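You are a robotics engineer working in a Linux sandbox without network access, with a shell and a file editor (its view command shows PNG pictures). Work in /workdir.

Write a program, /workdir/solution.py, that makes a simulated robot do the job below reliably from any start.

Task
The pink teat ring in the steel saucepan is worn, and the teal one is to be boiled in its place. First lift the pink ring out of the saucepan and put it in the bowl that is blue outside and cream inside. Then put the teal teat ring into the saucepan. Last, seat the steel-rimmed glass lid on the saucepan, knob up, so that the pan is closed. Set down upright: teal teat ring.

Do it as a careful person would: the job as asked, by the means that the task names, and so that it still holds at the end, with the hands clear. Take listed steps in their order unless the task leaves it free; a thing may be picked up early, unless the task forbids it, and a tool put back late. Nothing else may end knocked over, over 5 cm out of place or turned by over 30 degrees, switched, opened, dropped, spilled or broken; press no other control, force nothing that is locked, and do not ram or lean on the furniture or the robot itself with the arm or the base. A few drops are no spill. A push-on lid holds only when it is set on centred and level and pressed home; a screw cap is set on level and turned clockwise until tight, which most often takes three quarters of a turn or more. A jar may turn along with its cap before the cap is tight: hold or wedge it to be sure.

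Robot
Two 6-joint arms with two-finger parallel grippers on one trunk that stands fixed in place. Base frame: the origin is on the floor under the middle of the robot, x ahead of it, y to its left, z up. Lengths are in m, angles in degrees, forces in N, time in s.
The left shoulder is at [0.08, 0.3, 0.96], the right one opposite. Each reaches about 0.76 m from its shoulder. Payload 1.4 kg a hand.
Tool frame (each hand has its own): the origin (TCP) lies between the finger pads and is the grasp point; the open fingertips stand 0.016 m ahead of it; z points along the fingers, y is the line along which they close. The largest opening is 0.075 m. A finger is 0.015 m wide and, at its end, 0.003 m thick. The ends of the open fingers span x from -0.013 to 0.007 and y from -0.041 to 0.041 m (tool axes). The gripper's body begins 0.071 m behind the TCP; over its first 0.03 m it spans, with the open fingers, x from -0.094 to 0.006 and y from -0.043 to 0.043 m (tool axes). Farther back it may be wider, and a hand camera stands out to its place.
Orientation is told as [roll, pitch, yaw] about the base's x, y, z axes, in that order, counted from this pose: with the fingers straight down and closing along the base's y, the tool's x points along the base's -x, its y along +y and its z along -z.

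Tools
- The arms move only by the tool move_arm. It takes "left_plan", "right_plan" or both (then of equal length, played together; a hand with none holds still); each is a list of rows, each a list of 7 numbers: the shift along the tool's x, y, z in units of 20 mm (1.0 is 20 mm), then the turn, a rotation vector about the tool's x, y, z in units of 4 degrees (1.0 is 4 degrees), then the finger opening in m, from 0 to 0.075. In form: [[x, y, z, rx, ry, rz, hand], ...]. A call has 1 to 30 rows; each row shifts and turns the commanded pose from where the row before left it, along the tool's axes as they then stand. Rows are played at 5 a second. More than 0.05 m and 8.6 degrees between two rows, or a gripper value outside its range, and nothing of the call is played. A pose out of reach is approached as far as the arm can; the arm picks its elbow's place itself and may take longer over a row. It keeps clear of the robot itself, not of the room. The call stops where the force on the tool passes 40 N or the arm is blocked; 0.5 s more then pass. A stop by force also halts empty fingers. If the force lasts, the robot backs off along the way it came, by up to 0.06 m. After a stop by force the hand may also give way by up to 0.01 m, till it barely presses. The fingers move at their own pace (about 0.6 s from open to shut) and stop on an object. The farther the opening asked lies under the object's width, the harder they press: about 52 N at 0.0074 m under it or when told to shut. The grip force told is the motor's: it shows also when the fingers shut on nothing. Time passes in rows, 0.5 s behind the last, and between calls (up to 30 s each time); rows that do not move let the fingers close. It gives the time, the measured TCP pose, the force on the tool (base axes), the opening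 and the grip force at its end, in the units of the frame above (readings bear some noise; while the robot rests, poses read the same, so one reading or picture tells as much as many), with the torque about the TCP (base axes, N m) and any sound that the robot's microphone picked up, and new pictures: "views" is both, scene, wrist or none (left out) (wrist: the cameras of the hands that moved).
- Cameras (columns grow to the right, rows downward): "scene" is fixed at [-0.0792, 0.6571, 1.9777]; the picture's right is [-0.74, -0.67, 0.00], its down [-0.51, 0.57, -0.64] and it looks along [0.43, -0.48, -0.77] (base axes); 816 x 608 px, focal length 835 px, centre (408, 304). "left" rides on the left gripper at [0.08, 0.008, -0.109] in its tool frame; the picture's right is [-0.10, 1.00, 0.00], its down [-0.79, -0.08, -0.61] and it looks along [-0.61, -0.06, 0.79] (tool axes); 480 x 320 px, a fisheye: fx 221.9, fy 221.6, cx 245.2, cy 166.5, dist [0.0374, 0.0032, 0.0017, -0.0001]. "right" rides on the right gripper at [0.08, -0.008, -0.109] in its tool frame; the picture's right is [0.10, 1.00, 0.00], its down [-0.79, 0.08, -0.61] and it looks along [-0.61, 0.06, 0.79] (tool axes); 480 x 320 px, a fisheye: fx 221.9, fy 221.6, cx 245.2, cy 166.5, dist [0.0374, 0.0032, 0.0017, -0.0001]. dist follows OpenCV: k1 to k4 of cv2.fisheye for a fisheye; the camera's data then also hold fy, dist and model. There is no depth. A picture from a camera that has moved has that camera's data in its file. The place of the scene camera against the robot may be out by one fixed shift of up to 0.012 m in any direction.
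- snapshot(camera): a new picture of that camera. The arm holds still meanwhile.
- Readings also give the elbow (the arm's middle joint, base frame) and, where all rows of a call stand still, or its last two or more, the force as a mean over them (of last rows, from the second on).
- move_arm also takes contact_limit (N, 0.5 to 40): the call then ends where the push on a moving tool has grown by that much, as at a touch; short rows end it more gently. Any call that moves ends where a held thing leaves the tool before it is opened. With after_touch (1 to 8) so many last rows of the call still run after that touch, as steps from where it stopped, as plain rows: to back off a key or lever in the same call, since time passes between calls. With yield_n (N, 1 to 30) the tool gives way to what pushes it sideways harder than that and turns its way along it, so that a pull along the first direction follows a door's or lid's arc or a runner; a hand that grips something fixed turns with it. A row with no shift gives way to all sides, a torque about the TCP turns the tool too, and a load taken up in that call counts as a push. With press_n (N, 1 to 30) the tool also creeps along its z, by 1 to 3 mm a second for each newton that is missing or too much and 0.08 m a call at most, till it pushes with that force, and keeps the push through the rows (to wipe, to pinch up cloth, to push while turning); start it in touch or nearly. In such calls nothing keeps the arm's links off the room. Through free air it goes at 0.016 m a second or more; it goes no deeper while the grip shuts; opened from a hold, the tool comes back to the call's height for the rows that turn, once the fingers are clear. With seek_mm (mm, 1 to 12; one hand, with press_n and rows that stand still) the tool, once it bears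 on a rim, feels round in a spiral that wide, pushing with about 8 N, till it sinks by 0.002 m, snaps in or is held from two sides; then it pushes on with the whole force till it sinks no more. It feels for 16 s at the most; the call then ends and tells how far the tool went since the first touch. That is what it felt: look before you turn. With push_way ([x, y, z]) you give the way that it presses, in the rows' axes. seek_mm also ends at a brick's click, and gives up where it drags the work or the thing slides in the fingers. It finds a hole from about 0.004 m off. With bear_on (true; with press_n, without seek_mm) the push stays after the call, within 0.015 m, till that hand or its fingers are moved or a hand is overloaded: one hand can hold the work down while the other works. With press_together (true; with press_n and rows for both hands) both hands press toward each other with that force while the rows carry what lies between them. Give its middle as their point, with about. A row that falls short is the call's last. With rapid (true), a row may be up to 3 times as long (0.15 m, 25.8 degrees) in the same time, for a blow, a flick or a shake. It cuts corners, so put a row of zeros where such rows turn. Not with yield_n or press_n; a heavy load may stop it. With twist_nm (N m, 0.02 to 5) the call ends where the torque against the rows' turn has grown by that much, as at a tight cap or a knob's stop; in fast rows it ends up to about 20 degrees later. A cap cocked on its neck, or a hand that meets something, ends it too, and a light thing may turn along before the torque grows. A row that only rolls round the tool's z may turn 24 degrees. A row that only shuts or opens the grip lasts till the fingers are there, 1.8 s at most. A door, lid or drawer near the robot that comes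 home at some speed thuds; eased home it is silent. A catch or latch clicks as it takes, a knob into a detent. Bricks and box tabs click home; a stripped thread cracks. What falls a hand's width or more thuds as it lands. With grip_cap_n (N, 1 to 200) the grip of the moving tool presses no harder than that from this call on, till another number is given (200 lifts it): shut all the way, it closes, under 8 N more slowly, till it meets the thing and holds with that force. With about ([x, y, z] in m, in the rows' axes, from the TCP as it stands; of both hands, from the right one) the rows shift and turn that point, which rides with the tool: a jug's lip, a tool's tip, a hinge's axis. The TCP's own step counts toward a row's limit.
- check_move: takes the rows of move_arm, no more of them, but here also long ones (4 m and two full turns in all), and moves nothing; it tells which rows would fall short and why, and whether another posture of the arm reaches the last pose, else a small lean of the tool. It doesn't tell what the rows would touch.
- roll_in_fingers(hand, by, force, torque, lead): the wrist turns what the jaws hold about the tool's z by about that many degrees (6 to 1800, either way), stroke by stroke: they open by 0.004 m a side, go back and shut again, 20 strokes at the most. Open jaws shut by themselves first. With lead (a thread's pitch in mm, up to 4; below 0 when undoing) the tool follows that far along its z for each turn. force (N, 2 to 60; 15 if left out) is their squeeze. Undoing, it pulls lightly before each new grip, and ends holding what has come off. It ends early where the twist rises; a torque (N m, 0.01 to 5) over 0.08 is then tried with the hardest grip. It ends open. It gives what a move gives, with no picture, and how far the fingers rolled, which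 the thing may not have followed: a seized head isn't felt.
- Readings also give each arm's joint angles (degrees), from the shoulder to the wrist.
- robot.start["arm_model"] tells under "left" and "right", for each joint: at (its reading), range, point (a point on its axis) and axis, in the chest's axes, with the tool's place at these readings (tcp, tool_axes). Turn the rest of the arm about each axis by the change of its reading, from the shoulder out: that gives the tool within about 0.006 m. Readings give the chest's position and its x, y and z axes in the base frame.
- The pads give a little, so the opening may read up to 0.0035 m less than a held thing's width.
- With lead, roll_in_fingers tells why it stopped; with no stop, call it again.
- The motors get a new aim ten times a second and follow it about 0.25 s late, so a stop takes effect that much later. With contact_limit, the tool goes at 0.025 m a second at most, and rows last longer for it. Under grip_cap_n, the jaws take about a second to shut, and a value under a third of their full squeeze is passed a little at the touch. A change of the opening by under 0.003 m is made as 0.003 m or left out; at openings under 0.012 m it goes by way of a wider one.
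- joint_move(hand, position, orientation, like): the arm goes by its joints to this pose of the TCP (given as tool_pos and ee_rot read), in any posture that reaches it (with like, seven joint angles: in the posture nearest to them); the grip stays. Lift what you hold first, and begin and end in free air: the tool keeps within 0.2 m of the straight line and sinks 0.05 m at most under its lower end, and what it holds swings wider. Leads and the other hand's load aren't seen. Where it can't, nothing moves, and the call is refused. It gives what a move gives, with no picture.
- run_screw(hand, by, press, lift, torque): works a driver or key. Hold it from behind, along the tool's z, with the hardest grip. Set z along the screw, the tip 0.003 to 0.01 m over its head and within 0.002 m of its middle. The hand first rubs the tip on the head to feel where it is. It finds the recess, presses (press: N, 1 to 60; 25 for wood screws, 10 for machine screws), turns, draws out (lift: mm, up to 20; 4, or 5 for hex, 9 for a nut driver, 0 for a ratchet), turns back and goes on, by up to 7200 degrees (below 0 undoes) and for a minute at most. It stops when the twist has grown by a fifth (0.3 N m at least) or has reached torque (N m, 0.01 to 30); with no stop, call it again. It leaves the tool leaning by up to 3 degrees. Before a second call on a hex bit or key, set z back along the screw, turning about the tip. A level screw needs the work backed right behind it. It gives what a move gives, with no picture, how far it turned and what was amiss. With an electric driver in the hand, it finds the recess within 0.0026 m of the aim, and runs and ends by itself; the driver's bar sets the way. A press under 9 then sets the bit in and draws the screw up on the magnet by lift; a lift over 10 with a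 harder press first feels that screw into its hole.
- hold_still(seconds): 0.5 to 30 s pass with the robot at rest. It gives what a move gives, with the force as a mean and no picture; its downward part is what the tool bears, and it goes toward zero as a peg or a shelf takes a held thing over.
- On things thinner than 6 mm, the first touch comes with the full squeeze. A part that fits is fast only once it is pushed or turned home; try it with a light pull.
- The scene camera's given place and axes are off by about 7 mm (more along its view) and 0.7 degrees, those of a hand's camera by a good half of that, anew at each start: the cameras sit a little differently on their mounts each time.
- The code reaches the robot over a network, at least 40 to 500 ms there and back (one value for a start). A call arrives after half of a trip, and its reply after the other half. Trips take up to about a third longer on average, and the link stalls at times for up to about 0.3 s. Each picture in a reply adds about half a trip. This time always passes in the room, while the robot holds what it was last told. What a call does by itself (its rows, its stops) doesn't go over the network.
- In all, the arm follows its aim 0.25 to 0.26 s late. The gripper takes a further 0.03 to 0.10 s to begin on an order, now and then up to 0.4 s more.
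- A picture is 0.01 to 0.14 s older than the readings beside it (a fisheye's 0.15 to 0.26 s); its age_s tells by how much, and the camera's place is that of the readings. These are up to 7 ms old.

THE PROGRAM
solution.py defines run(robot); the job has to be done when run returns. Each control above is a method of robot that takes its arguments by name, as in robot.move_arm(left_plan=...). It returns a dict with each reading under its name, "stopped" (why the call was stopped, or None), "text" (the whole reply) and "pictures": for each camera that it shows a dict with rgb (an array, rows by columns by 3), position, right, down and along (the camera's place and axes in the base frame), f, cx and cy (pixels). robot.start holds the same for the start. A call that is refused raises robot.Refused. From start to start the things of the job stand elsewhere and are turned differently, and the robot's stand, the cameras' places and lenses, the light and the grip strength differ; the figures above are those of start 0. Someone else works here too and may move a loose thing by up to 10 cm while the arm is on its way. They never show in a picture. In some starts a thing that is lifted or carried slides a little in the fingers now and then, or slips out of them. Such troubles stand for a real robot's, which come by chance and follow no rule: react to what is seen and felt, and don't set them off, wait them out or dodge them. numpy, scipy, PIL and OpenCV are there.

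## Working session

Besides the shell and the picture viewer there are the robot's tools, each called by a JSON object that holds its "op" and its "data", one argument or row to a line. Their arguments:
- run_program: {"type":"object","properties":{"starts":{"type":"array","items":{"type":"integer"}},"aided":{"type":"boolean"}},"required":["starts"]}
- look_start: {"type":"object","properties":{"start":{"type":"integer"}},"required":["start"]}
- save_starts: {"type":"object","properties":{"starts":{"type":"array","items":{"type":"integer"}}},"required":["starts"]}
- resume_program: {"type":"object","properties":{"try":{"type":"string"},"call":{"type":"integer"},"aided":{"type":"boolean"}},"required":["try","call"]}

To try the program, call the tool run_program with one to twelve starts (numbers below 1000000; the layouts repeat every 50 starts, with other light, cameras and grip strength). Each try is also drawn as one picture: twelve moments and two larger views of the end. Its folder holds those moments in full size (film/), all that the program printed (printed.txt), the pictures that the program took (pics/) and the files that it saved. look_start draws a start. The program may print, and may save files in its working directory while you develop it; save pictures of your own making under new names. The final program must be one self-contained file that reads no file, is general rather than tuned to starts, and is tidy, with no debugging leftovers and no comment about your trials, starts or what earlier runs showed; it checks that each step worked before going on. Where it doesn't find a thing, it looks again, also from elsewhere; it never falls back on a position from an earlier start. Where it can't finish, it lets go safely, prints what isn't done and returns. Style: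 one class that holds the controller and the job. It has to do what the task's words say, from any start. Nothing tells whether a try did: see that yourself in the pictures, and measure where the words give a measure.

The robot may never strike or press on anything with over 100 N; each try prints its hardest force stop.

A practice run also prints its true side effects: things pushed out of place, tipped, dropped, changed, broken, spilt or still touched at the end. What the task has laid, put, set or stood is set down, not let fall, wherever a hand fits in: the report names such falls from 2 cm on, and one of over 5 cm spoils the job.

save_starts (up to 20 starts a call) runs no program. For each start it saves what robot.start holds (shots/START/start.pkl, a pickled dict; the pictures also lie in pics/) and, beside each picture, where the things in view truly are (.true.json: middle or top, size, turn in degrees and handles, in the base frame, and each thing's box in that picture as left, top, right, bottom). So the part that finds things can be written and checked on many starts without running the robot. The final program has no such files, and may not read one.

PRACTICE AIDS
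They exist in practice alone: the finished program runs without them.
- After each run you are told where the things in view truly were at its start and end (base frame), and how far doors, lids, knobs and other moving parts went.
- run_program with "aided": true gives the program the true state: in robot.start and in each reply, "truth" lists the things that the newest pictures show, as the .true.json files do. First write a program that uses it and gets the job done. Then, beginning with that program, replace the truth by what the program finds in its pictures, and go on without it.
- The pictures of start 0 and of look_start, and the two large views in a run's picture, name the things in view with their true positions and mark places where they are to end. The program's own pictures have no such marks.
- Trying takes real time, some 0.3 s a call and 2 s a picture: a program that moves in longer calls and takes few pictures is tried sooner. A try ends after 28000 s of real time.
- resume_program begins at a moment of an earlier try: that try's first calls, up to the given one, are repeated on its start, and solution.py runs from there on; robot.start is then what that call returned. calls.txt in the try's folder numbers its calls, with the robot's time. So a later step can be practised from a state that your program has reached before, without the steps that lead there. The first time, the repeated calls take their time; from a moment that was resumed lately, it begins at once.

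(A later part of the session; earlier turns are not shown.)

```bash
cd /workdir && cat -n job.py | sed -n 1,400p
```

```text
     1	"""Swap the pink teat ring in the saucepan for the teal one, then close the pan.
     2	
     3	The arms' readings are only good to about a centimetre, so every grasp and every
     4	set-down is steered by the camera of the hand that does it.
     5	"""
     6	import cv2
     7	import numpy as np
     8	from scipy.optimize import least_squares
     9	from scipy.spatial.transform import Rotation
    10	
    11	UP = np.array([0.0, 0.0, 1.0])
    12	FINGERS_DOWN = np.diag([-1.0, 1.0, -1.0])
    13	SIDE = {"left": 1.0, "right": -1.0}
    14	OPEN = 0.075
    15	
    16	# The arm: its upright first axis (for the left side), link lengths and the wrist in tool axes.
    17	SHOULDER, SHOULDER_OFFSET = np.array([0.06, 0.3, 0.96]), 0.02
    18	UPPER_ARM, FOREARM, WRIST_LINK, FOREARM_KINK = 0.264, 0.2523, 0.074, np.radians(13.8)
    19	WRIST = np.array([-0.044, 0.0, -0.166])
    20	
    21	# A finger's outline as its camera sees it; y counts from the pad.
    22	FINGER_EDGES = np.array([
    23	    [[-0.051, 0.002, -0.0365], [-0.009, 0.0, 0.011]],
    24	    [[0.006, 0.0024, 0.016], [0.006, 0.0075, -0.012]],
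    25	    [[0.006, 0.0075, -0.012], [0.006, 0.0249, -0.054]],
    26	])
    27	FINGER_CORNERS = np.array([
    28	    [0.007, 0.0, 0.017], [-0.009, 0.0, 0.015], [0.007, 0.003, 0.017], [0.007, 0.027, -0.056],
    29	    [0.007, 0.029, -0.072], [0.007, 0.0, -0.072], [-0.075, 0.0, -0.065],
    30	])
    31	
    32	WORKSPACE = np.array([0.55, 0.0, 0.85])  # the middle of the counter top within reach
    33	# Round edges of each thing: radius, height over its foot, and +1 where the inside is brighter.
    34	RIMS = {
    35	    "pan": [(0.0895, 0.0927, 1)],
    36	    "bowl": [(0.075, 0.0677, 1)],
    37	    "lid": [(0.0905, 0.010, 1), (0.079, 0.011, -1)],
    38	}
    39	# A teat ring's convex parts as circles (radius, height): flange, collar, dome and tip of the teat.
    40	RING_PARTS = [
    41	    [(0.023, 0.0), (0.023, 0.005)],
    42	    [(0.0205, 0.005), (0.0205, 0.0175), (0.019, 0.020)],
    43	    [(0.0123, 0.020), (0.012, 0.028), (0.007, 0.036)],
    44	    [(0.0055, 0.036), (0.006, 0.047), (0.002, 0.052)],
    45	]
    46	FLOORS = {"pan": 0.005, "bowl": 0.008}
    47	LID_SEAT = 0.086  # of the seated lid's foot over the pan's
    48	# What the hand has to keep clear of: hoops of inner radius, outer radius and height.
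    49	HOOPS = {
    50	    "pan": [(0.082, 0.090, 0.093)],
    51	    "bowl": [(0.067, 0.075, 0.068), (0.05, 0.07, 0.035)],
    52	    "lid": [(0.0, 0.091, 0.013), (0.0, 0.07, 0.023), (0.0, 0.045, 0.031), (0.0, 0.02, 0.058)],
    53	    "pink": [(0.0, 0.023, 0.052)],
    54	    "teal": [(0.0, 0.023, 0.052)],
    55	}
    56	# Where a thing is gripped (height over its foot), and the opening that goes round it.
    57	GRIPS = {"pink": (0.050, 0.045), "teal": (0.050, 0.045), "lid": (0.055, OPEN)}
    58	TRAVEL_HEIGHT = 0.185
    59	# The way down to a thing, as heights and how far back the hand is there. It ends in a forward
    60	# sweep, so that no joint turns round in its play on the last stretch.
    61	DESCENT = ([0.0, 0.015, 0.05, 0.14], [0.0, 0.015, 0.03, 0.055])
    62	# A collar's colour: its hue in degrees, and the mix of red, green and blue that shows it best.
    63	COLOURS = {"pink": (338.0, [0.7, -1.0, 0.3]), "teal": (187.0, [-1.0, 0.7, 0.3])}
    64	
    65	
    66	def unit(v):
    67	    return v / (np.linalg.norm(v, axis=-1, keepdims=True) + 1e-12)
    68	
    69	
    70	def turn(rotvec):
    71	    return cv2.Rodrigues(np.array(rotvec, float))[0]
    72	
    73	
    74	def swing(a, b):
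    75	    """The smallest rotation that takes direction a to direction b."""
    76	    normal = np.cross(a, b)
    77	    if np.linalg.norm(normal) < 1e-6:
    78	        normal = np.cross(a, [0.6, 0.8, 0.0])
    79	    return turn(unit(normal) * np.radians(angle(a, b)))
    80	
    81	
    82	def angle(a, b):
    83	    return np.degrees(np.arccos(np.clip((a * b).sum(-1), -1.0, 1.0)))
    84	
    85	
    86	def circle(count):
    87	    a = np.linspace(0.0, 2 * np.pi, count, endpoint=False)
    88	    return np.stack([np.cos(a), np.sin(a), 0 * a], -1)
    89	
    90	
    91	def orientation(heading, tilt, roll=0.0):
    92	    """Tool axes for fingers tilted forward from straight down, all in degrees."""
    93	    angles = np.stack(np.broadcast_arrays(heading, -tilt, -roll), -1)
    94	    return Rotation.from_euler("ZYZ", angles, degrees=True).as_matrix() @ FINGERS_DOWN
    95	
    96	
    97	def project(view, points):
    98	    local = (points - view["origin"]) @ view["axes"]
    99	    if view["dist"] is None:
   100	        scale = 1.0 / np.maximum(local[..., 2], 1e-3)
   101	    else:
   102	        radius = np.hypot(local[..., 0], local[..., 1]) + 1e-9
   103	        theta = np.minimum(np.arctan2(radius, local[..., 2]), 1.6)
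   104	        scale = theta * np.polyval([*view["dist"][::-1], 1.0], theta ** 2) / radius
   105	    return local[..., :2] * scale[..., None] * view["focal"] + view["centre"]
   106	
   107	
   108	def ray(view, pixel):
   109	    flat = (pixel - view["centre"]) / view["focal"]
   110	    if view["dist"] is None:
   111	        return view["axes"] @ unit(np.r_[flat, 1.0])
   112	    theta = bent = np.linalg.norm(flat)
   113	    for _ in range(6):
   114	        theta = bent / np.polyval([*view["dist"][::-1], 1.0], theta ** 2)
   115	    return view["axes"] @ np.r_[unit(flat) * np.sin(theta), np.cos(theta)]
   116	
   117	
   118	def sample(image, pixels, border=cv2.BORDER_REPLICATE):
   119	    grid = pixels.astype(np.float32).reshape(len(pixels), -1, 2)
   120	    return cv2.remap(image, grid, None, cv2.INTER_LINEAR, borderMode=border).reshape(pixels.shape[:-1])
   121	
   122	
   123	def blur(image, sigma):
   124	    return cv2.GaussianBlur(image.astype(np.float32), (0, 0), sigma)
   125	
   126	
   127	def square(size):
   128	    return np.ones((size, size), np.uint8)
   129	
   130	
   131	class TeatRingSwap:
   132	    """The controller of both arms, their cameras, and the job itself."""
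   133	
   134	    def __init__(self, robot):
   135	        self.robot = robot
   136	        self.state = robot.start
   137	        self.grip = {hand: OPEN for hand in SIDE}
   138	        self.lean = {hand: np.eye(3) for hand in SIDE}  # true tool axes in the read ones
   139	        self.mount = {}  # each hand camera's place and axes in the tool frame
   140	        for hand in SIDE:
   141	            view = self.make_view(robot.start["pictures"][hand])
   142	            position, axes = self.pose(hand)
   143	            self.mount[hand] = (axes.T @ (view["origin"] - position), axes.T @ view["axes"])
   144	        self.place = {}  # the middle of each thing's foot, as last seen
   145	        self.axis = {}  # and the direction of its top
   146	        self.held = None  # the name of the thing in hand, and its foot and axis in the tool frame
   147	
   148	    # ------------------------------------------------------------------ motion
   149	
   150	    def pose(self, hand):
   151	        read = Rotation.from_euler("xyz", self.state[hand + "_ee_rot"], degrees=True).as_matrix()
   152	        return np.array(self.state[hand + "_tool_pos"]), read @ FINGERS_DOWN @ self.lean[hand]
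   153	
   154	    def play(self, hand, steps, **options):
   155	        rows = [[*map(float, step), self.grip[hand]] for step in steps]
   156	        self.state = self.robot.move_arm(**{hand + "_plan": rows}, **options)
   157	
   158	    def move(self, hand, position, axes=None, pace=0.03):
   159	        """Go in a straight line from the measured pose, easing in and out."""
   160	        start, start_axes = self.pose(hand)
   161	        axes = start_axes if axes is None else axes
   162	        shift = position - start
   163	        read = start_axes @ self.lean[hand].T
   164	        twist = Rotation.from_matrix(read.T @ axes @ self.lean[hand].T).as_rotvec()
   165	        count = max(np.linalg.norm(shift) / pace, np.degrees(np.linalg.norm(twist)) / 5.0)
   166	        marks = (1 - np.cos(np.linspace(0.0, np.pi, int(count) + 2))) / 2
   167	        steps = [np.r_[(read @ turn(twist * a)).T @ shift / 0.02, np.degrees(twist) / 4] * (b - a)
   168	                 for a, b in zip(marks, marks[1:])]
   169	        for first in range(0, len(steps), 30):
   170	            self.play(hand, steps[first:first + 30])
   171	            if self.state["stopped"]:
   172	                return False
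   173	        return True
   174	
   175	    def set_grip(self, hand, opening, **options):
   176	        self.grip[hand] = opening
   177	        self.play(hand, np.zeros((3, 6)), **options)
   178	
   179	    @staticmethod
   180	    def heading(hand, point):
   181	        return np.degrees(np.arctan2(point[1] - SHOULDER[1] * SIDE[hand], point[0] - SHOULDER[0]))
   182	
   183	    @staticmethod
   184	    def spare_reach(hand, position, axes):
   185	        """How much farther the arm could stretch at these poses; negative where it cannot take them."""
   186	        wrist = position + axes @ WRIST - SHOULDER * [1.0, SIDE[hand], 1.0]
   187	        outward = (axes[..., :2, 2] * unit(wrist[..., :2])).sum(-1)
   188	        pitch = np.pi - np.arctan2(outward, -axes[..., 2, 2])
   189	        out = np.linalg.norm(wrist[..., :2], axis=-1) - SHOULDER_OFFSET - WRIST_LINK * np.sin(pitch)
   190	        rise = wrist[..., 2] - WRIST_LINK * np.cos(pitch)
   191	        span = np.hypot(out, rise)
   192	        fold = np.clip((span ** 2 + FOREARM ** 2 - UPPER_ARM ** 2) / (2 * span * FOREARM), -1.0, 1.0)
   193	        bend = pitch - np.arctan2(out, rise) - np.arccos(fold) - FOREARM_KINK
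   194	        return np.where(np.abs(bend) < np.radians(83), UPPER_ARM + FOREARM - span, -1.0)
   195	
   196	    # ------------------------------------------------------------------ pictures
   197	
   198	    @staticmethod
   199	    def make_view(picture):
   200	        grey = blur(picture["rgb"].mean(-1), 0.7)
   201	        return {
   202	            "rgb": picture["rgb"], "grey": grey, "tone": np.sqrt(grey + 5), "clear": np.ones_like(grey),
   203	            "origin": np.array(picture["position"], float),
   204	            "axes": np.column_stack([picture[key] for key in ("right", "down", "along")]),
   205	            "focal": np.array([picture["f"], picture.get("fy", picture["f"])]),
   206	            "centre": np.array([picture["cx"], picture["cy"]]) - 0.5,
   207	            "dist": picture["dist"] if picture.get("model") == "fisheye" else None,
   208	        }
   209	
   210	    def look(self, hand):
   211	        """A picture of a hand's camera, placed by the hand's pose, with the gripper masked out."""
   212	        self.play(hand, np.zeros((1, 6)), views="wrist")
   213	        return self.hand_view(hand)
   214	
   215	    def hand_view(self, hand):
   216	        view = self.make_view(self.state["pictures"][hand])
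   217	        view["origin"], view["axes"] = self.mount[hand]
   218	        clear = np.zeros(view["grey"].shape, np.uint8)
   219	        cv2.circle(clear, tuple(view["centre"].astype(int).tolist()), int(1.09 * view["focal"][0]), 1, -1)
   220	        corners = FINGER_CORNERS + [0.0, self.state[hand + "_finger_gap"] / 2, 0.0]
   221	        body = np.linspace([0.007, -0.05, -0.062], [0.007, 0.05, -0.062], 5)
   222	        for part in (corners, corners * [1, -1, 1], np.r_[body, body - [0.03, 0.0, 0.08]]):
   223	            cv2.fillConvexPoly(clear, cv2.convexHull(project(view, part).astype(np.int32)), 0)
   224	        view["clear"] = cv2.erode(clear, square(5), borderValue=0).astype(np.float32)
   225	        position, axes = self.pose(hand)
   226	        view["origin"], view["axes"] = position + axes @ view["origin"], axes @ view["axes"]
   227	        return view
   228	
   229	    def overview(self):
   230	        return self.make_view(self.robot.snapshot(camera="scene")["pictures"]["scene"])
   231	
   232	    @staticmethod
   233	    def fit_edges(image, clear, outline, spread, windows):
   234	        """Fit the parameters of outline(x) -> (pixels, normals toward the dark side) to an image.
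   235	
   236	        Returns the parameters, and which points are in view and which lie on an edge.
   237	        """
   238	        x = np.zeros(len(spread))
   239	        for window in windows:
   240	            pixels, normals = outline(x)
   241	            steps = np.arange(-window - 1, window + 1.01, 0.5)
   242	            profile = sample(image, pixels[:, None] + steps[:, None] * normals[:, None])
   243	            drop, steps = profile[:, :-2] - profile[:, 2:], steps[1:-1]
   244	            left, middle, right = drop[:, :-2], drop[:, 1:-1], drop[:, 2:]
   245	            peaks = middle * ((middle >= left) & (middle > right)) * np.exp(-0.5 * (steps[1:-1] / window) ** 2)
   246	            best = np.arange(len(pixels)), peaks.argmax(1)
   247	            a, b, c = left[best], middle[best], right[best]
   248	            offset = steps[1:-1][best[1]] + 0.25 * (a - c) / np.minimum(a - 2 * b + c, -1e-6)
   249	            found = pixels + offset[:, None] * normals
   250	            seen = sample(clear, pixels, cv2.BORDER_CONSTANT) > 0.9
   251	            good = seen & (peaks[best] > 0.15)
   252	
   253	            def misfit(x):
   254	                return np.r_[((outline(x)[0] - found) * normals).sum(1) * good, 0.3 * x / spread]
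   255	
   256	            x = least_squares(misfit, x, loss="cauchy", f_scale=0.6, x_scale=spread, max_nfev=12).x
   257	        return x, seen, good & (np.abs(misfit(x)[:len(good)]) < 0.8)
   258	
   259	    def fit_mount(self, hand):
   260	        """Correct the camera's place on the hand from the dark fingers against a bright wall."""
   261	        view = self.look(hand)
   262	        tone = view["tone"]
   263	        origin, axes = self.mount[hand]
   264	        edges = FINGER_EDGES + [0.0, self.state[hand + "_finger_gap"] / 2, 0.0]
   265	        edges = np.r_[edges, edges[:, ::-1] * [1, -1, 1]]
   266	        along = np.linspace(0.1, 0.9, 10)[:, None, None]
   267	        points = (edges[:, 0] * (1 - along) + edges[:, 1] * along).reshape(-1, 3)
   268	        ahead = points + 0.01 * np.tile(edges[:, 1] - edges[:, 0], (len(along), 1))
   269	
   270	        def outline(x):
   271	            moved = dict(view, origin=origin + x[:3], axes=turn(x[3:]) @ axes)
   272	            pixels = project(moved, points)
   273	            return pixels, unit(project(moved, ahead) - pixels) @ [[0.0, 1.0], [-1.0, 0.0]]
   274	
   275	        def contrast(shift):
   276	            pixels, normals = outline(np.r_[shift, 0.0, 0.0, 0.0])
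   277	            return np.tanh(sample(tone, pixels - 3 * normals) - sample(tone, pixels + 3 * normals)).sum()
   278	
   279	        shifts = np.mgrid[-5:6, -5:6, -2:3].reshape(3, -1).T * [0.0025, 0.0025, 0.005] @ axes.T
   280	        origin = origin + max(shifts, key=contrast)
   281	        x, _, on_edge = self.fit_edges(view["grey"] / 25, np.ones_like(tone), outline,
   282	                                       np.repeat([0.004, 0.006], 3), (6, 4, 2))
   283	        if on_edge.mean() > 0.75:
   284	            self.mount[hand] = (origin + x[:3], turn(x[3:]) @ axes)
   285	        return on_edge.mean() > 0.75
   286	
   287	    def fit_rim(self, view, name, foot, axis, windows=(6, 4, 2, 2)):
   288	        """Refine the pose of a round thing from a near guess: foot, axis and a score of 0 to 1."""
   289	        frame = swing(UP, axis)
   290	        height = RIMS[name][0][1]
   291	        middle = foot + axis * height
   292	        points = np.array([circle(120) * r + UP * (z - height) for r, z, _ in RIMS[name]])
   293	        signs = np.array([sign for _, _, sign in RIMS[name]])[:, None, None]
   294	
   295	        def outline(x):
   296	            pixels = project(view, middle + x[:3] + points @ (frame @ turn([x[3], x[4], 0.0])).T)
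   297	            normals = unit(np.roll(pixels, -1, 1) - np.roll(pixels, 1, 1)) @ [[0.0, 1.0], [-1.0, 0.0]]
   298	            return pixels.reshape(-1, 2), (normals * signs).reshape(-1, 2)
   299	
   300	        spread = np.array([0.02, 0.02, 0.02, 0.08, 0.08])
   301	        x, seen, on_edge = self.fit_edges(view["tone"], view["clear"], outline, spread, windows)
   302	        axis = frame @ turn([x[3], x[4], 0.0]) @ UP
   303	        score = on_edge.sum() / max(seen.sum(), 0.45 * len(seen))
   304	        return middle + x[:3] - axis * height, axis, score
   305	
   306	    def find_rim(self, view, name, near, within):
   307	        """Search the picture, flattened onto the plane of the rim, for a round thing that stands level."""
   308	        cell, (radius, height, _) = 0.002, RIMS[name][0]
   309	        cells = int((within + radius) / cell) + 10
   310	        grid = np.mgrid[-cells:cells + 1, -cells:cells + 1] * cell
   311	        plane = np.dstack([*grid, 0 * grid[0] + height]) + near
   312	        pixels = project(view, plane)
   313	        slope = np.array(np.gradient(blur(sample(view["tone"], pixels), 1.3)))
   314	        slope *= sample(view["clear"], pixels, cv2.BORDER_CONSTANT) / (np.hypot(*slope) + 0.12)
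   315	        offsets = np.mgrid[-60:61, -60:61] * cell
   316	        distance = np.hypot(*offsets) + 1e-9
   317	        above = view["origin"][2] - plane[0, 0, 2]
   318	        guesses = []
   319	        for scale in np.arange(0.85, 1.16, 0.03):
   320	            if abs(above / scale - above) > 0.035:
   321	                continue
   322	            band = sum(-sign * np.exp(-0.5 * ((distance - r * scale) / 0.0015) ** 2) for r, _, sign in RIMS[name])
   323	            kernels = (offsets / distance * band / np.abs(band).sum()).astype(np.float32)
   324	            score = sum(cv2.filter2D(s, -1, k, borderType=cv2.BORDER_CONSTANT) for s, k in zip(slope, kernels))
   325	            peak = (score == cv2.dilate(score, square(15))) & (np.hypot(*grid) < within)
   326	            guesses += [(value, view["origin"] + (point - view["origin"]) / scale - UP * height)
   327	                        for value, point in zip(score[peak], plane[peak])]
   328	        best, top_score = None, 0.5
   329	        for _, guess in sorted(guesses, key=lambda g: -g[0])[:6]:
   330	            foot, axis, score = self.fit_rim(view, name, guess, UP)
   331	            inside = sample(view["grey"], project(view, foot + axis * height + circle(40) * radius * 0.8))
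   332	            outside = sample(view["grey"], project(view, foot + axis * height + circle(40) * radius * 1.2))
   333	            if name == "bowl" and np.median(inside) < 1.5 * np.median(outside):
   334	                continue
   335	            if score > top_score and abs(foot[2] - near[2]) < 0.04 and angle(axis, UP) < 12:
   336	                best, top_score = (foot, axis), score
   337	            if top_score > 0.8:
   338	                break
   339	        self.dbg = top_score
   340	        return best
   341	
   342	    @staticmethod
   343	    def collar_blobs(view, name):
   344	        """The patches of a collar's colour, the most colourful first, each as a soft mask."""
   345	        rgb = blur(view["rgb"], 0.7)
   346	        lit = rgb[view["grey"] > 30]
   347	        rgb /= np.median(lit / lit.mean(-1, keepdims=True), axis=0)
   348	        hue = cv2.cvtColor(rgb / 255, cv2.COLOR_RGB2HSV)[..., 0]
   349	        chroma = rgb @ np.float32(COLOURS[name][1])
   350	        purity = chroma / (view["grey"] + 15) * (np.abs((hue - COLOURS[name][0] + 180) % 360 - 180) < 22)
   351	        core = (purity > 0.15) & (purity > 0.5 * cv2.dilate(purity, square(21)))
   352	        core = cv2.morphologyEx(core.astype(np.uint8), cv2.MORPH_OPEN, square(3))
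   353	        count, labels = cv2.connectedComponents(cv2.dilate(core, square(3)))
   354	        soft = np.clip(1.2 * chroma / np.maximum(cv2.dilate(chroma, square(5)), 6) - 0.15, 0, 1)
   355	        soft = np.maximum(soft, cv2.erode(core, square(5)))
   356	        weight = np.bincount(labels.ravel(), (core * purity ** 3 * view["clear"]).ravel(), count)
   357	        return [soft * (labels == i) for i in np.argsort(-weight)[:5] if weight[i] > 0.15]
   358	
   359	    @staticmethod
   360	    def fit_ring(view, blob, foot, axis, spread):
   361	        """Fit a ring's outline to a patch of colour: foot, axis and their overlap from 0 to 1.
   362	
   363	        spread is how far the guess may be out: in x, y and z, and in its lean.
   364	        """
   365	        rows, columns = np.nonzero(blob)
   366	        stride = 1 + len(rows) // 2000
   367	        rows, columns = np.mgrid[max(rows.min() - 8, 0):min(rows.max() + 9, blob.shape[0]):stride,
   368	                                 max(columns.min() - 8, 0):min(columns.max() + 9, blob.shape[1]):stride]
   369	        keep = view["clear"][rows, columns] > 0.5
   370	        rows, columns = rows[keep], columns[keep]
   371	        ways = circle(32)[:, :2].T
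   372	        extents, seen = np.c_[columns, rows] @ ways, blob[rows, columns]
   373	        parts = [np.concatenate([circle(24) * r + UP * (z - 0.01) for r, z in part]) for part in RING_PARTS]
   374	        frame, middle, spread = swing(UP, axis), foot + 0.01 * axis, np.array([*spread, spread[-1]])
   375	
   376	        def drawn(x, softness):
   377	            axes = frame @ turn([x[3], x[4], 0.0])
   378	            cover = []
   379	            for part in parts:
   380	                hull = (project(view, middle + x[:3] + part @ axes.T) @ ways).max(0)
   381	                cover.append(0.5 - 0.5 * np.tanh((extents - hull).max(1) / softness))
   382	            in_front = np.clip((view["origin"] - middle) @ axes[:, 2] / 0.02, 0.0, 1.0)
   383	            return np.maximum(*cover[:2]) * (1 - in_front * np.maximum(*cover[2:]))
   384	
   385	        x = np.zeros(5)
   386	        for softness in (3.0, 1.3):
   387	            x = least_squares(lambda x: np.r_[drawn(x, softness) - seen, 0.7 * x / spread], x,
   388	                              x_scale=[0.002, 0.002, 0.002, 0.1, 0.1], max_nfev=15, ftol=1e-3).x
   389	        cover = drawn(x, 1.3)
   390	        axis = frame @ turn([x[3], x[4], 0.0]) @ UP
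   391	        overlap = np.minimum(cover, seen).sum() / max(np.maximum(cover, seen).sum(), 1.0)
   392	        return middle + x[:3] - 0.01 * axis, axis, overlap
   393	
   394	    # ------------------------------------------------------------------ finding things
   395	
   396	    def see_rim(self, view, name, within):
   397	        """Update the place of the pan, the bowl or the lid from a picture."""
   398	        found = None
   399	        if name in self.place:
   400	            foot, axis, score = self.fit_rim(view, name, self.place[name], UP)
```

```bash
cd /workdir && cat -n job.py | sed -n 400,800p
```

```text
   400	            foot, axis, score = self.fit_rim(view, name, self.place[name], UP)
   401	            if score > 0.65 and angle(axis, UP) < 8 and np.linalg.norm(foot - self.place[name]) < 0.015:
   402	                found = foot, axis
   403	            self.dbg = score
   404	        if not found and within:
   405	            found = self.find_rim(view, name, self.place.get(name, WORKSPACE), within)
   406	        if found:
   407	            self.place[name], self.axis[name] = found
   408	        return found is not None
   409	
   410	    def level(self, hand, view, name):
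   411	        """Take the hand's error of orientation from the rim of a thing that stands level."""
   412	        position, axes = self.pose(hand)
   413	        fix = swing(self.axis[name], UP)
   414	        self.lean[hand] = self.lean[hand] @ axes.T @ fix @ axes
   415	        view["origin"], view["axes"] = position + fix @ (view["origin"] - position), fix @ view["axes"]
   416	        self.place[name], self.axis[name] = position + fix @ (self.place[name] - position), UP
   417	
   418	    def vessel_of(self, point):
   419	        for name in FLOORS:
   420	            if name in self.place and np.linalg.norm((point - self.place[name])[:2]) < RIMS[name][0][0]:
   421	                return name
   422	        return None
   423	
   424	    def see_ring(self, view, name, within):
   425	        """Update the place of a ring that rests on the counter, in the pan or in the bowl."""
   426	        near = self.place.get(name, WORKSPACE)
   427	        for blob in self.collar_blobs(view, name):
   428	            moments = cv2.moments(blob)
   429	            pixel = np.array([moments["m10"], moments["m01"]]) / moments["m00"]
   430	            ground, doubt, clear = near[2], 0.02, view["clear"]
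   431	            for vessel in FLOORS.keys() & self.place.keys():
   432	                radius, height, _ = RIMS[vessel][0]
   433	                mouth = project(view, self.place[vessel] + circle(60) * (radius - 0.002) + UP * height)
   434	                if cv2.pointPolygonTest(mouth.astype(np.float32), tuple(pixel), False) > 0:
   435	                    ground, doubt = self.place[vessel][2] + FLOORS[vessel], 0.0002
   436	                    clear = clear * cv2.fillPoly(np.zeros_like(clear), [mouth.round().astype(np.int32)], 1)
   437	            sight = ray(view, pixel)
   438	            foot = view["origin"] + sight * (ground + 0.012 - view["origin"][2]) / min(sight[2], -0.05) - UP * 0.012
   439	            if np.linalg.norm(foot - near) > within:
   440	                continue
   441	            foot, axis, overlap = self.fit_ring(dict(view, clear=clear), blob, foot, UP, [0.05, 0.05, doubt, 0.002])
   442	            self.dbg = overlap
   443	            if overlap > 0.68 and abs(foot[2] - ground) < 0.04:
   444	                self.place[name], self.axis[name] = foot, UP
   445	                return True
   446	        return False
   447	
   448	    def see_held(self, hand, view):
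   449	        """Measure how the held thing sits in the fingers and mask it out; forget it if it is gone."""
   450	        name, foot, axis = self.held
   451	        position, axes = self.pose(hand)
   452	        foot, axis = position + axes @ foot, axes @ axis
   453	        if name in RIMS:
   454	            fits = [self.fit_rim(view, name, foot, axis, (12, 8, 4, 2))]
   455	        else:
   456	            fits = [self.fit_ring(view, blob, foot, axis, [0.01, 0.01, 0.01, 0.3]) for blob in self.collar_blobs(view, name)]
   457	        fits = [fit for fit in fits if fit[2] > 0.5]
   458	        if self.state[hand + "_finger_gap"] < 0.003:
   459	            self.held = None
   460	            return
   461	        if fits:
   462	            foot, axis, score = max(fits, key=lambda fit: fit[2])
   463	            self.held = name, axes.T @ (foot - position), axes.T @ axis
   464	            print("  held", np.round((foot + axis * GRIPS[name][0] - position) * 1000, 1), np.round(axis[:2] * 57, 1), "s%.2f" % score, self.state[hand + "_finger_gap"])
   465	        else:
   466	            print("  held not seen")
   467	        frame = swing(UP, axis)
   468	        if name in RIMS:
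   469	            band = [project(view, foot + (circle(60) * r + UP * z) @ frame.T) for r, z in ((0.093, 0.009), (0.076, 0.011))]
   470	            cv2.fillPoly(view["clear"], [edge.astype(np.int32) for edge in band], 0)
   471	        else:
   472	            body = np.r_[circle(16) * 0.025, circle(16) * 0.022 + UP * 0.02, [UP * 0.055]] @ frame.T
   473	            cv2.fillConvexPoly(view["clear"], cv2.convexHull(project(view, foot + body).astype(np.int32)), 0)
   474	
   475	    def see(self, hand, name, within=0.15):
   476	        """Look for a thing with a hand's camera from where the hand is."""
   477	        view = self.look(hand)
   478	        if self.held:
   479	            self.see_held(hand, view)
   480	        rim = name if name in RIMS else self.vessel_of(self.place[name])
   481	        if rim:
   482	            before = self.place[rim]
   483	            if self.see_rim(view, rim, within):
   484	                if rim != "lid" or not self.vessel_of(self.place[rim]):
   485	                    self.level(hand, view, rim)
   486	                if rim == name:
   487	                    return True
   488	                self.place[name] = self.place[name] + self.place[rim] - before
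   489	        return name in COLOURS and self.see_ring(view, name, within + 0.01)
   490	
   491	    def survey(self):
   492	        """Find everything in the fixed camera's picture."""
   493	        view = self.overview()
   494	        for name in RIMS:
   495	            self.see_rim(view, name, 0.55)
   496	        for name in COLOURS:
   497	            self.see_ring(view, name, 0.55)
   498	
   499	    def view_pose(self, hand, name, axes=None):
   500	        """A pose from which the hand's camera has a thing in the clear upper part of its picture."""
   501	        foot, ground = self.place[name], self.ground(name)
   502	        radius, height, _ = RIMS[name][0] if name in RIMS else (0.03, 0.0, 1)
   503	        height += foot[2] - ground
   504	        heading = self.heading(hand, foot)
   505	        outward = turn(UP * np.radians(heading))[:, 0]
   506	        for axes in orientation(heading, np.arange(24.0, 70.0, 2.0)) if axes is None else [axes]:
   507	            camera = axes @ self.mount[hand][0]
   508	            rise = TRAVEL_HEIGHT + camera[2] - height
   509	            back = radius + rise * np.tan(np.radians(min(angle(axes[:, 2], -UP), 55) + 2))
   510	            position = np.r_[foot[:2], ground + TRAVEL_HEIGHT] - outward * (back + camera @ outward)
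   511	            if self.spare_reach(hand, position, axes) > 0.012:
   512	                break
   513	        return position, axes
   514	
   515	    def locate(self, hand, name, keep=None):
   516	        """Go and look at a thing until two looks agree on where it is."""
   517	        for _ in range(8):
   518	            position, axes = self.view_pose(hand, name, keep)
   519	            if np.linalg.norm(position - self.pose(hand)[0]) > 0.03:
   520	                self.move(hand, position, axes)
   521	            before = self.place[name]
   522	            seen = self.see(hand, name)
   523	            print("locate", name, seen, "s%.2f" % self.dbg, np.round((self.place[name] - before) * 1000, 1))
   524	            if seen and np.linalg.norm(self.place[name] - before) < 0.003:
   525	                return
   526	        raise RuntimeError(f"the {name} was not found")
   527	
   528	    # ------------------------------------------------------------------ choosing a pose
   529	
   530	    def clearance(self, hand, positions, axes, opening, ground, skip):
   531	        """The least distance between the hand and the things around it along each path."""
   532	        finger = np.array([[0.003, 0.0, -0.010, 0.006], [0.0, 0.008, -0.033, 0.009], [-0.002, 0.018, -0.058, 0.012]])
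   533	        finger = finger + [0.0, opening / 2, 0.0, 0.0]
   534	        body = np.array([[-0.008, 0.033, -0.085, 0.016], [-0.08, 0.033, -0.085, 0.016]])
   535	        side = 0.008 * SIDE[hand]
   536	        camera = np.linspace([0.087, side, -0.118, 0.015], [0.01, side, -0.122, 0.012], 5)
   537	        wrist = [[-0.044, 0.0, -0.13, 0.04], [-0.044, 0.0, -0.18, 0.04], [-0.044, 0.0, -0.24, 0.04]]
   538	        balls = np.r_[finger, body, np.r_[finger, body] * [1, -1, 1, 1], camera, wrist]
   539	        points = positions[:, :, None] + (balls[:, :3] @ axes.transpose(0, 2, 1))[:, None]
   540	        height = points[..., 2] - ground
   541	        distance = height
   542	        for name in self.place.keys() - {skip}:
   543	            radius = np.linalg.norm(points[..., :2] - self.place[name][:2], axis=-1)
   544	            for inner, outer, top in HOOPS[name]:
   545	                across = np.maximum(radius - outer, inner - radius if inner else -1.0)
   546	                over = height - top
   547	                outside = np.hypot(np.maximum(across, 0), np.maximum(over, 0))
   548	                distance = np.minimum(distance, outside + np.minimum(np.maximum(across, over), 0))
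   549	        return (distance - balls[:, 3]).min((1, 2))
   550	
   551	    @staticmethod
   552	    def above(hand, position, height):
   553	        """The point at a height on the way down to a position."""
   554	        outward = unit((position - SHOULDER * [1.0, SIDE[hand], 1.0]) * [1.0, 1.0, 0.0])
   555	        return position + UP * height - outward * np.interp(height, *DESCENT)
   556	
   557	    def gate(self, hand, position, ground):
   558	        return self.above(hand, position, np.maximum(ground + TRAVEL_HEIGHT - position[..., 2:], 0.0))
   559	
   560	    def hardship(self, hand, positions, axes, opening, ground, skip, reserve=0.016):
   561	        """A cost for coming down to each pose: it grows as reach or room runs out."""
   562	        heights = (ground + TRAVEL_HEIGHT - positions[:, None, 2:]) * np.array([0.0, 0.12, 0.35, 0.6, 1.0])[:, None]
   563	        path = self.above(hand, positions[:, None], heights)
   564	        reach = self.spare_reach(hand, path, axes[:, None]).min(1)
   565	        room = self.clearance(hand, path, axes, opening, ground, skip)
   566	        cost = (np.maximum(reserve - reach, 0) / 0.0025) ** 2 + (np.maximum(0.018 - room, 0) / 0.002) ** 2
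   567	        self.dbg = reach, room
   568	        return cost + 1000 * (reach < 0.002) + 1000 * (room < 0.001)
   569	
   570	    def plan_grasp(self, hand, name, goal):
   571	        """The tool axes for taking a thing so that it can also be set down at the goal."""
   572	        veer, tilt, roll = np.mgrid[-20:21:10, 10:81:2, -60:61:10].reshape(3, -1).astype(float)
   573	        height, opening = GRIPS[name]
   574	        cost = tilt / 10 + np.abs(veer) / 8 + np.abs(roll) / 3
   575	        for foot, ground, limit in ((self.place[goal], self.place[goal][2], 100), (self.place[name], self.ground(name), np.inf)):
   576	            axes = orientation(self.heading(hand, foot) + veer, tilt, roll)
   577	            positions = np.tile(foot + UP * (height + (limit == 100) * self.rest_height(name, goal)), (len(axes), 1))
   578	            cost = cost + np.minimum(self.hardship(hand, positions, axes, opening, ground, name, 0.035 if name == 'lid' else 0.016), limit)
   579	        best = cost.argmin()
   580	        print(name, "plan", veer[best], tilt[best], roll[best], "cost %.1f reach %.4f room %.4f" % (cost[best], self.dbg[0][best], self.dbg[1][best]))
   581	        return axes[best]
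   582	
   583	    def plan_release(self, hand, vessel):
   584	        """The tool axes that stand the held thing as upright in or on a vessel as reach and room allow."""
   585	        name, foot, axis = self.held
   586	        veer, tilt, roll = np.mgrid[-20:21:10, 10:81:2, -70:71:5].reshape(3, -1).astype(float)
   587	        axes = orientation(self.heading(hand, self.place[vessel]) + veer, tilt, roll)
   588	        positions = self.place[vessel] + UP * self.rest_height(name, vessel) - axes @ foot
   589	        cost = self.hardship(hand, positions, axes, GRIPS[name][1], self.place[vessel][2], name)
   590	        cost += (angle(axes @ axis, UP) / (2 if name == "lid" else 8)) ** 2 + np.abs(veer) / 8
   591	        best = axes[cost.argmin()]
   592	        i = cost.argmin(); print(name, "release", veer[i], tilt[i], roll[i], "cost %.1f reach %.4f room %.4f" % (cost[i], self.dbg[0][i], self.dbg[1][i]), "off %.1f" % angle(best @ axis, UP))
   593	        return best
   594	
   595	    def ground(self, name):
   596	        """The height of the counter under a thing."""
   597	        vessel = None if name in FLOORS else self.vessel_of(self.place[name])
   598	        return self.place[name][2] - (self.rest_height(name, vessel) if vessel else 0.0)
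   599	
   600	    @staticmethod
   601	    def rest_height(name, vessel):
   602	        return LID_SEAT if name == "lid" else FLOORS[vessel]
   603	
   604	    # ------------------------------------------------------------------ the steps
   605	
   606	    def rest(self, hand):
   607	        self.move(hand, np.array([0.26, 0.33 * SIDE[hand], 1.05]), orientation(8 * SIDE[hand], 25.0), pace=0.03)
   608	
   609	    def prepare(self):
   610	        """Raise the hands, find the things and calibrate the hand cameras."""
   611	        for hand in SIDE:
   612	            self.move(hand, self.pose(hand)[0] + UP * 0.15, orientation(0.0, 24.0))
   613	            self.rest(hand)
   614	        self.survey()
   615	        for hand in SIDE:
   616	            for tilt in (58.0, 70.0, 80.0):
   617	                self.move(hand, np.array([0.40, 0.25 * SIDE[hand], 1.15]), orientation(-8 * SIDE[hand], tilt))
   618	                if self.fit_mount(hand):
   619	                    break
   620	            self.rest(hand)
   621	
   622	    def approach(self, hand, name):
   623	        """Bring the open fingers round a thing, looking on the way; False if that went amiss."""
   624	        for height in (0.05, 0.018, 0.003, 0.0, 0.0):
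   625	            before = self.place[name]
   626	            if not self.move(hand, self.above(hand, before + UP * GRIPS[name][0], height), pace=0.012):
   627	                return False
   628	            seen = self.see(hand, name, 0.15 if height > 0.03 else 0.0)
   629	            error = self.pose(hand)[0] - self.place[name] - UP * GRIPS[name][0]
   630	            print(name, height, seen, "s%.2f" % self.dbg, np.round((self.place[name] - before) * 1000, 1), "err", np.round((error - self.above(hand, before, height) + before) * 1000, 1))
   631	            if np.linalg.norm(self.place[name] - before) > 0.02 or not (seen or self.vessel_of(before)):
   632	                return False
   633	            if height < 0.01 and error[2] < 0.003:
   634	                break
   635	        return np.linalg.norm(error[:2]) < 0.007 and -0.011 < error[2] < 0.007
   636	
   637	    def lift(self, hand, ground):
   638	        position = self.pose(hand)[0]
   639	        self.move(hand, self.gate(hand, position, ground), pace=0.015)
   640	
   641	    def pick(self, hand, name, goal):
   642	        axes = self.plan_grasp(hand, name, goal)
   643	        ground = self.ground(name)
   644	        self.move(hand, self.gate(hand, self.place[name] + UP * GRIPS[name][0], ground), axes)
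   645	        if self.approach(hand, name):
   646	            self.set_grip(hand, 0.0, grip_cap_n=40 if name == "lid" else 15)
   647	            position, axes = self.pose(hand)
   648	            self.held = name, axes.T @ (self.place[name] - position), axes.T @ self.axis[name]
   649	        self.lift(hand, ground)
   650	        if self.held:
   651	            self.see_held(hand, self.look(hand))
   652	        return self.held is not None
   653	
   654	    def lower(self, hand, vessel):
   655	        """Carry the held thing down until it rests in or on a vessel; False if that went amiss."""
   656	        name = self.held[0]
   657	        axes = self.plan_release(hand, vessel)
   658	        for height in (0.2, 0.035, 0.014, -0.003, -0.003) if name == "lid" else (0.2, 0.06, 0.018, -0.002, -0.002):
   659	            _, foot, axis = self.held
   660	            if height < 0.03:
   661	                axes = self.pose(hand)[1]
   662	            elif angle(axes @ axis, UP) < 6:
   663	                axes = swing(axes @ axis, UP) @ axes
   664	            before = self.place[vessel]
   665	            dip = 0.023 * np.linalg.norm((axes @ axis)[:2])
   666	            end = before + UP * (self.rest_height(name, vessel) + dip) - axes @ foot
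   667	            if height > 0.1:
   668	                target = self.gate(hand, end, before[2])
   669	            else:
   670	                target = end + UP * height if name == "lid" else self.above(hand, end, height)
   671	            if not self.move(hand, target, axes, pace=0.03 if height > 0.1 else 0.01):
   672	                return False
   673	            seen = height > 0.03 and self.see(hand, vessel)
   674	            print("put", height, seen, "s%.2f" % (self.dbg if seen else 0), np.round((self.place[vessel] - before) * 1000, 1), "err", np.round((self.pose(hand)[0] - target) * 1000, 1))
   675	            if not self.held or np.linalg.norm(self.place[vessel] - before) > 0.015 or (height > 0.1 and not seen):
   676	                return False
   677	            if height < 0 and self.pose(hand)[0][2] < end[2] + 0.001:
   678	                break
   679	        return True
   680	
   681	    def put(self, hand, vessel):
   682	        name = self.held[0]
   683	        for _ in range(4):
   684	            self.locate(hand, vessel, self.plan_release(hand, vessel))
   685	            if self.held and self.lower(hand, vessel):
   686	                break
   687	            self.lift(hand, self.place[vessel][2])
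   688	            if not self.held:
   689	                return
   690	        self.held = None
   691	        self.set_grip(hand, GRIPS[name][1])
   692	        self.lift(hand, self.place[vessel][2])
   693	        self.place[name] = self.place[vessel] + UP * self.rest_height(name, vessel)
   694	
   695	    def is_placed(self, name, vessel):
   696	        offset = self.place[name] - self.place[vessel] - UP * self.rest_height(name, vessel)
   697	        print("check", name, np.round(offset * 1000, 1), "%.1f" % angle(self.axis[name], UP))
   698	        if name == "lid":
   699	            return np.linalg.norm(offset) < 0.01 and angle(self.axis[name], UP) < 3
   700	        return self.vessel_of(self.place[name]) == vessel
   701	
   702	    def transfer(self, hand, name, vessel):
   703	        for _ in range(6):
   704	            self.set_grip(hand, GRIPS[name][1])
   705	            self.locate(hand, name)
   706	            if self.is_placed(name, vessel):
   707	                return
   708	            if self.pick(hand, name, vessel):
   709	                self.put(hand, vessel)
   710	        raise RuntimeError("failed")
   711	
   712	    def run(self):
   713	        self.prepare()
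   714	        self.transfer("right", "pink", "bowl")
   715	        self.rest("right")
   716	        self.transfer("left", "teal", "pan")
   717	        self.transfer("left", "lid", "pan")
   718	        self.rest("left")
```

```bash
cd /workdir && cat dev.py solution.py show.py replay.py summ.py; ls; ls runs
```

```text
import pickle,sys,traceback,numpy as np
class Spy:
    """wraps the robot and logs every call"""
    def __init__(s,robot): s.r=robot; s.start=robot.start; s.Refused=robot.Refused; s.log=[dict(robot.start,call='start')]; s.job=None
    def __getattr__(s,n):
        f=getattr(s.r,n)
        def g(**k):
            r=f(**k); j=s.job
            fr=[x.name for x in traceback.extract_stack() if x.filename.endswith('job.py')]
            e=dict(r,call=n,args=k,stack=fr)
            if j is not None: e['job']=pickle.loads(pickle.dumps({a:b for a,b in j.__dict__.items() if a not in('robot','state','dbg')}))
            s.log.append(e)
            if r.get('stopped'): print('STOPPED',len(s.log)-1,r['stopped'])
            return r
        return g
    def save(s): pickle.dump(s.log,open('log.pkl','wb'))
import sys; sys.path.insert(0,'/workdir')
import importlib,job,dev; importlib.reload(job); importlib.reload(dev)
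from job import *
import contextlib,traceback
def run(robot):
    r=dev.Spy(robot); J=r.job=TeatRingSwap(r)
    with open('out.txt','w') as f, contextlib.redirect_stdout(f):
        try: J.run()
        except Exception: print(traceback.format_exc())
        finally: r.save()
import sys,pickle,glob,numpy as np,cv2
from mont import mont
def getlog(run):
    f=sorted(glob.glob(f'runs/*{run}/log.pkl'))[-1]; return pickle.load(open(f,'rb'))
if __name__=='__main__':
    L=getlog(sys.argv[1]); a=int(sys.argv[2]); b=int(sys.argv[3]); w=int(sys.argv[4]) if len(sys.argv)>4 else 400
    ims=[];lab=[]
    for i,e in enumerate(L):
        if a<=i<=b:
            for c,p in (e.get('pictures') or {}).items():
                if c=='scene': continue
                ims.append((((p['rgb'][:250,:,::-1]/255.)**.75)*255).astype(np.uint8).copy()); lab.append(f"{i} {c[0]} "+'>'.join(e.get('stack',[])[-5:-2]))
    mont(ims,4 if w<=400 else 3,w,'m1.png',lab)
import pickle,copy,numpy as np
from job import *
from show import getlog
class R: pass
def at(L,i):
    r=R(); r.start=L[0]; J=TeatRingSwap(r); J.__dict__.update(copy.deepcopy(L[i]['job'])); J.state=L[i]; J.play=lambda *a,**k:None
    return J
import glob,sys,os,re,pickle,numpy as np
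n=sys.argv[1] if len(sys.argv)>1 else sorted(os.listdir('runs'))[-1][:3]
for d in sorted(glob.glob(f'runs/{n}_*'),key=lambda x:int(x.split('start')[1])):
    t=open(d+'/out.txt').read().split('\n'); print('==',d[5:])
    for l in t:
        if re.search(r' plan |check (pink|teal|lid) \[ *-?\d+\.\d* +-?\d+\.\d* |STOP|Error|not seen|locate \w+ False',l) and not re.search(r'check .*\d{3}\.',l): print('  ',l[:150])
__pycache__
c_004_start0.png
c_005_start1.png
c_005_start15.png
c_005_start4.png
c_005_start49.png
cal1.pkl
cal1.py
cal2.pkl
cal2.py
dev.py
fing.pkl
fing.py
fing2.py
fit.py
geo.py
job.py
kin.py
lag.py
m1.png
mont.py
ov.py
pics
prof.py
replay.py
rig.py
runs
shots
show.py
solution.py
start0
summ.py
t1.py
t_hue.py
t_mount.py
t_plan.py
t_ring.py
t_scene.py
tab.py
tab2.py
v1.py
004_start0
005_start1
005_start15
005_start4
005_start49
006_start100
006_start101
006_start102
006_start103
006_start104
006_start106
006_start107
006_start110
006_start111
006_start114
006_start117
006_start134
007_start49
008_start4
008_start49
009_start49
010_start0
010_start1
010_start15
010_start37
010_start40
010_start44
```

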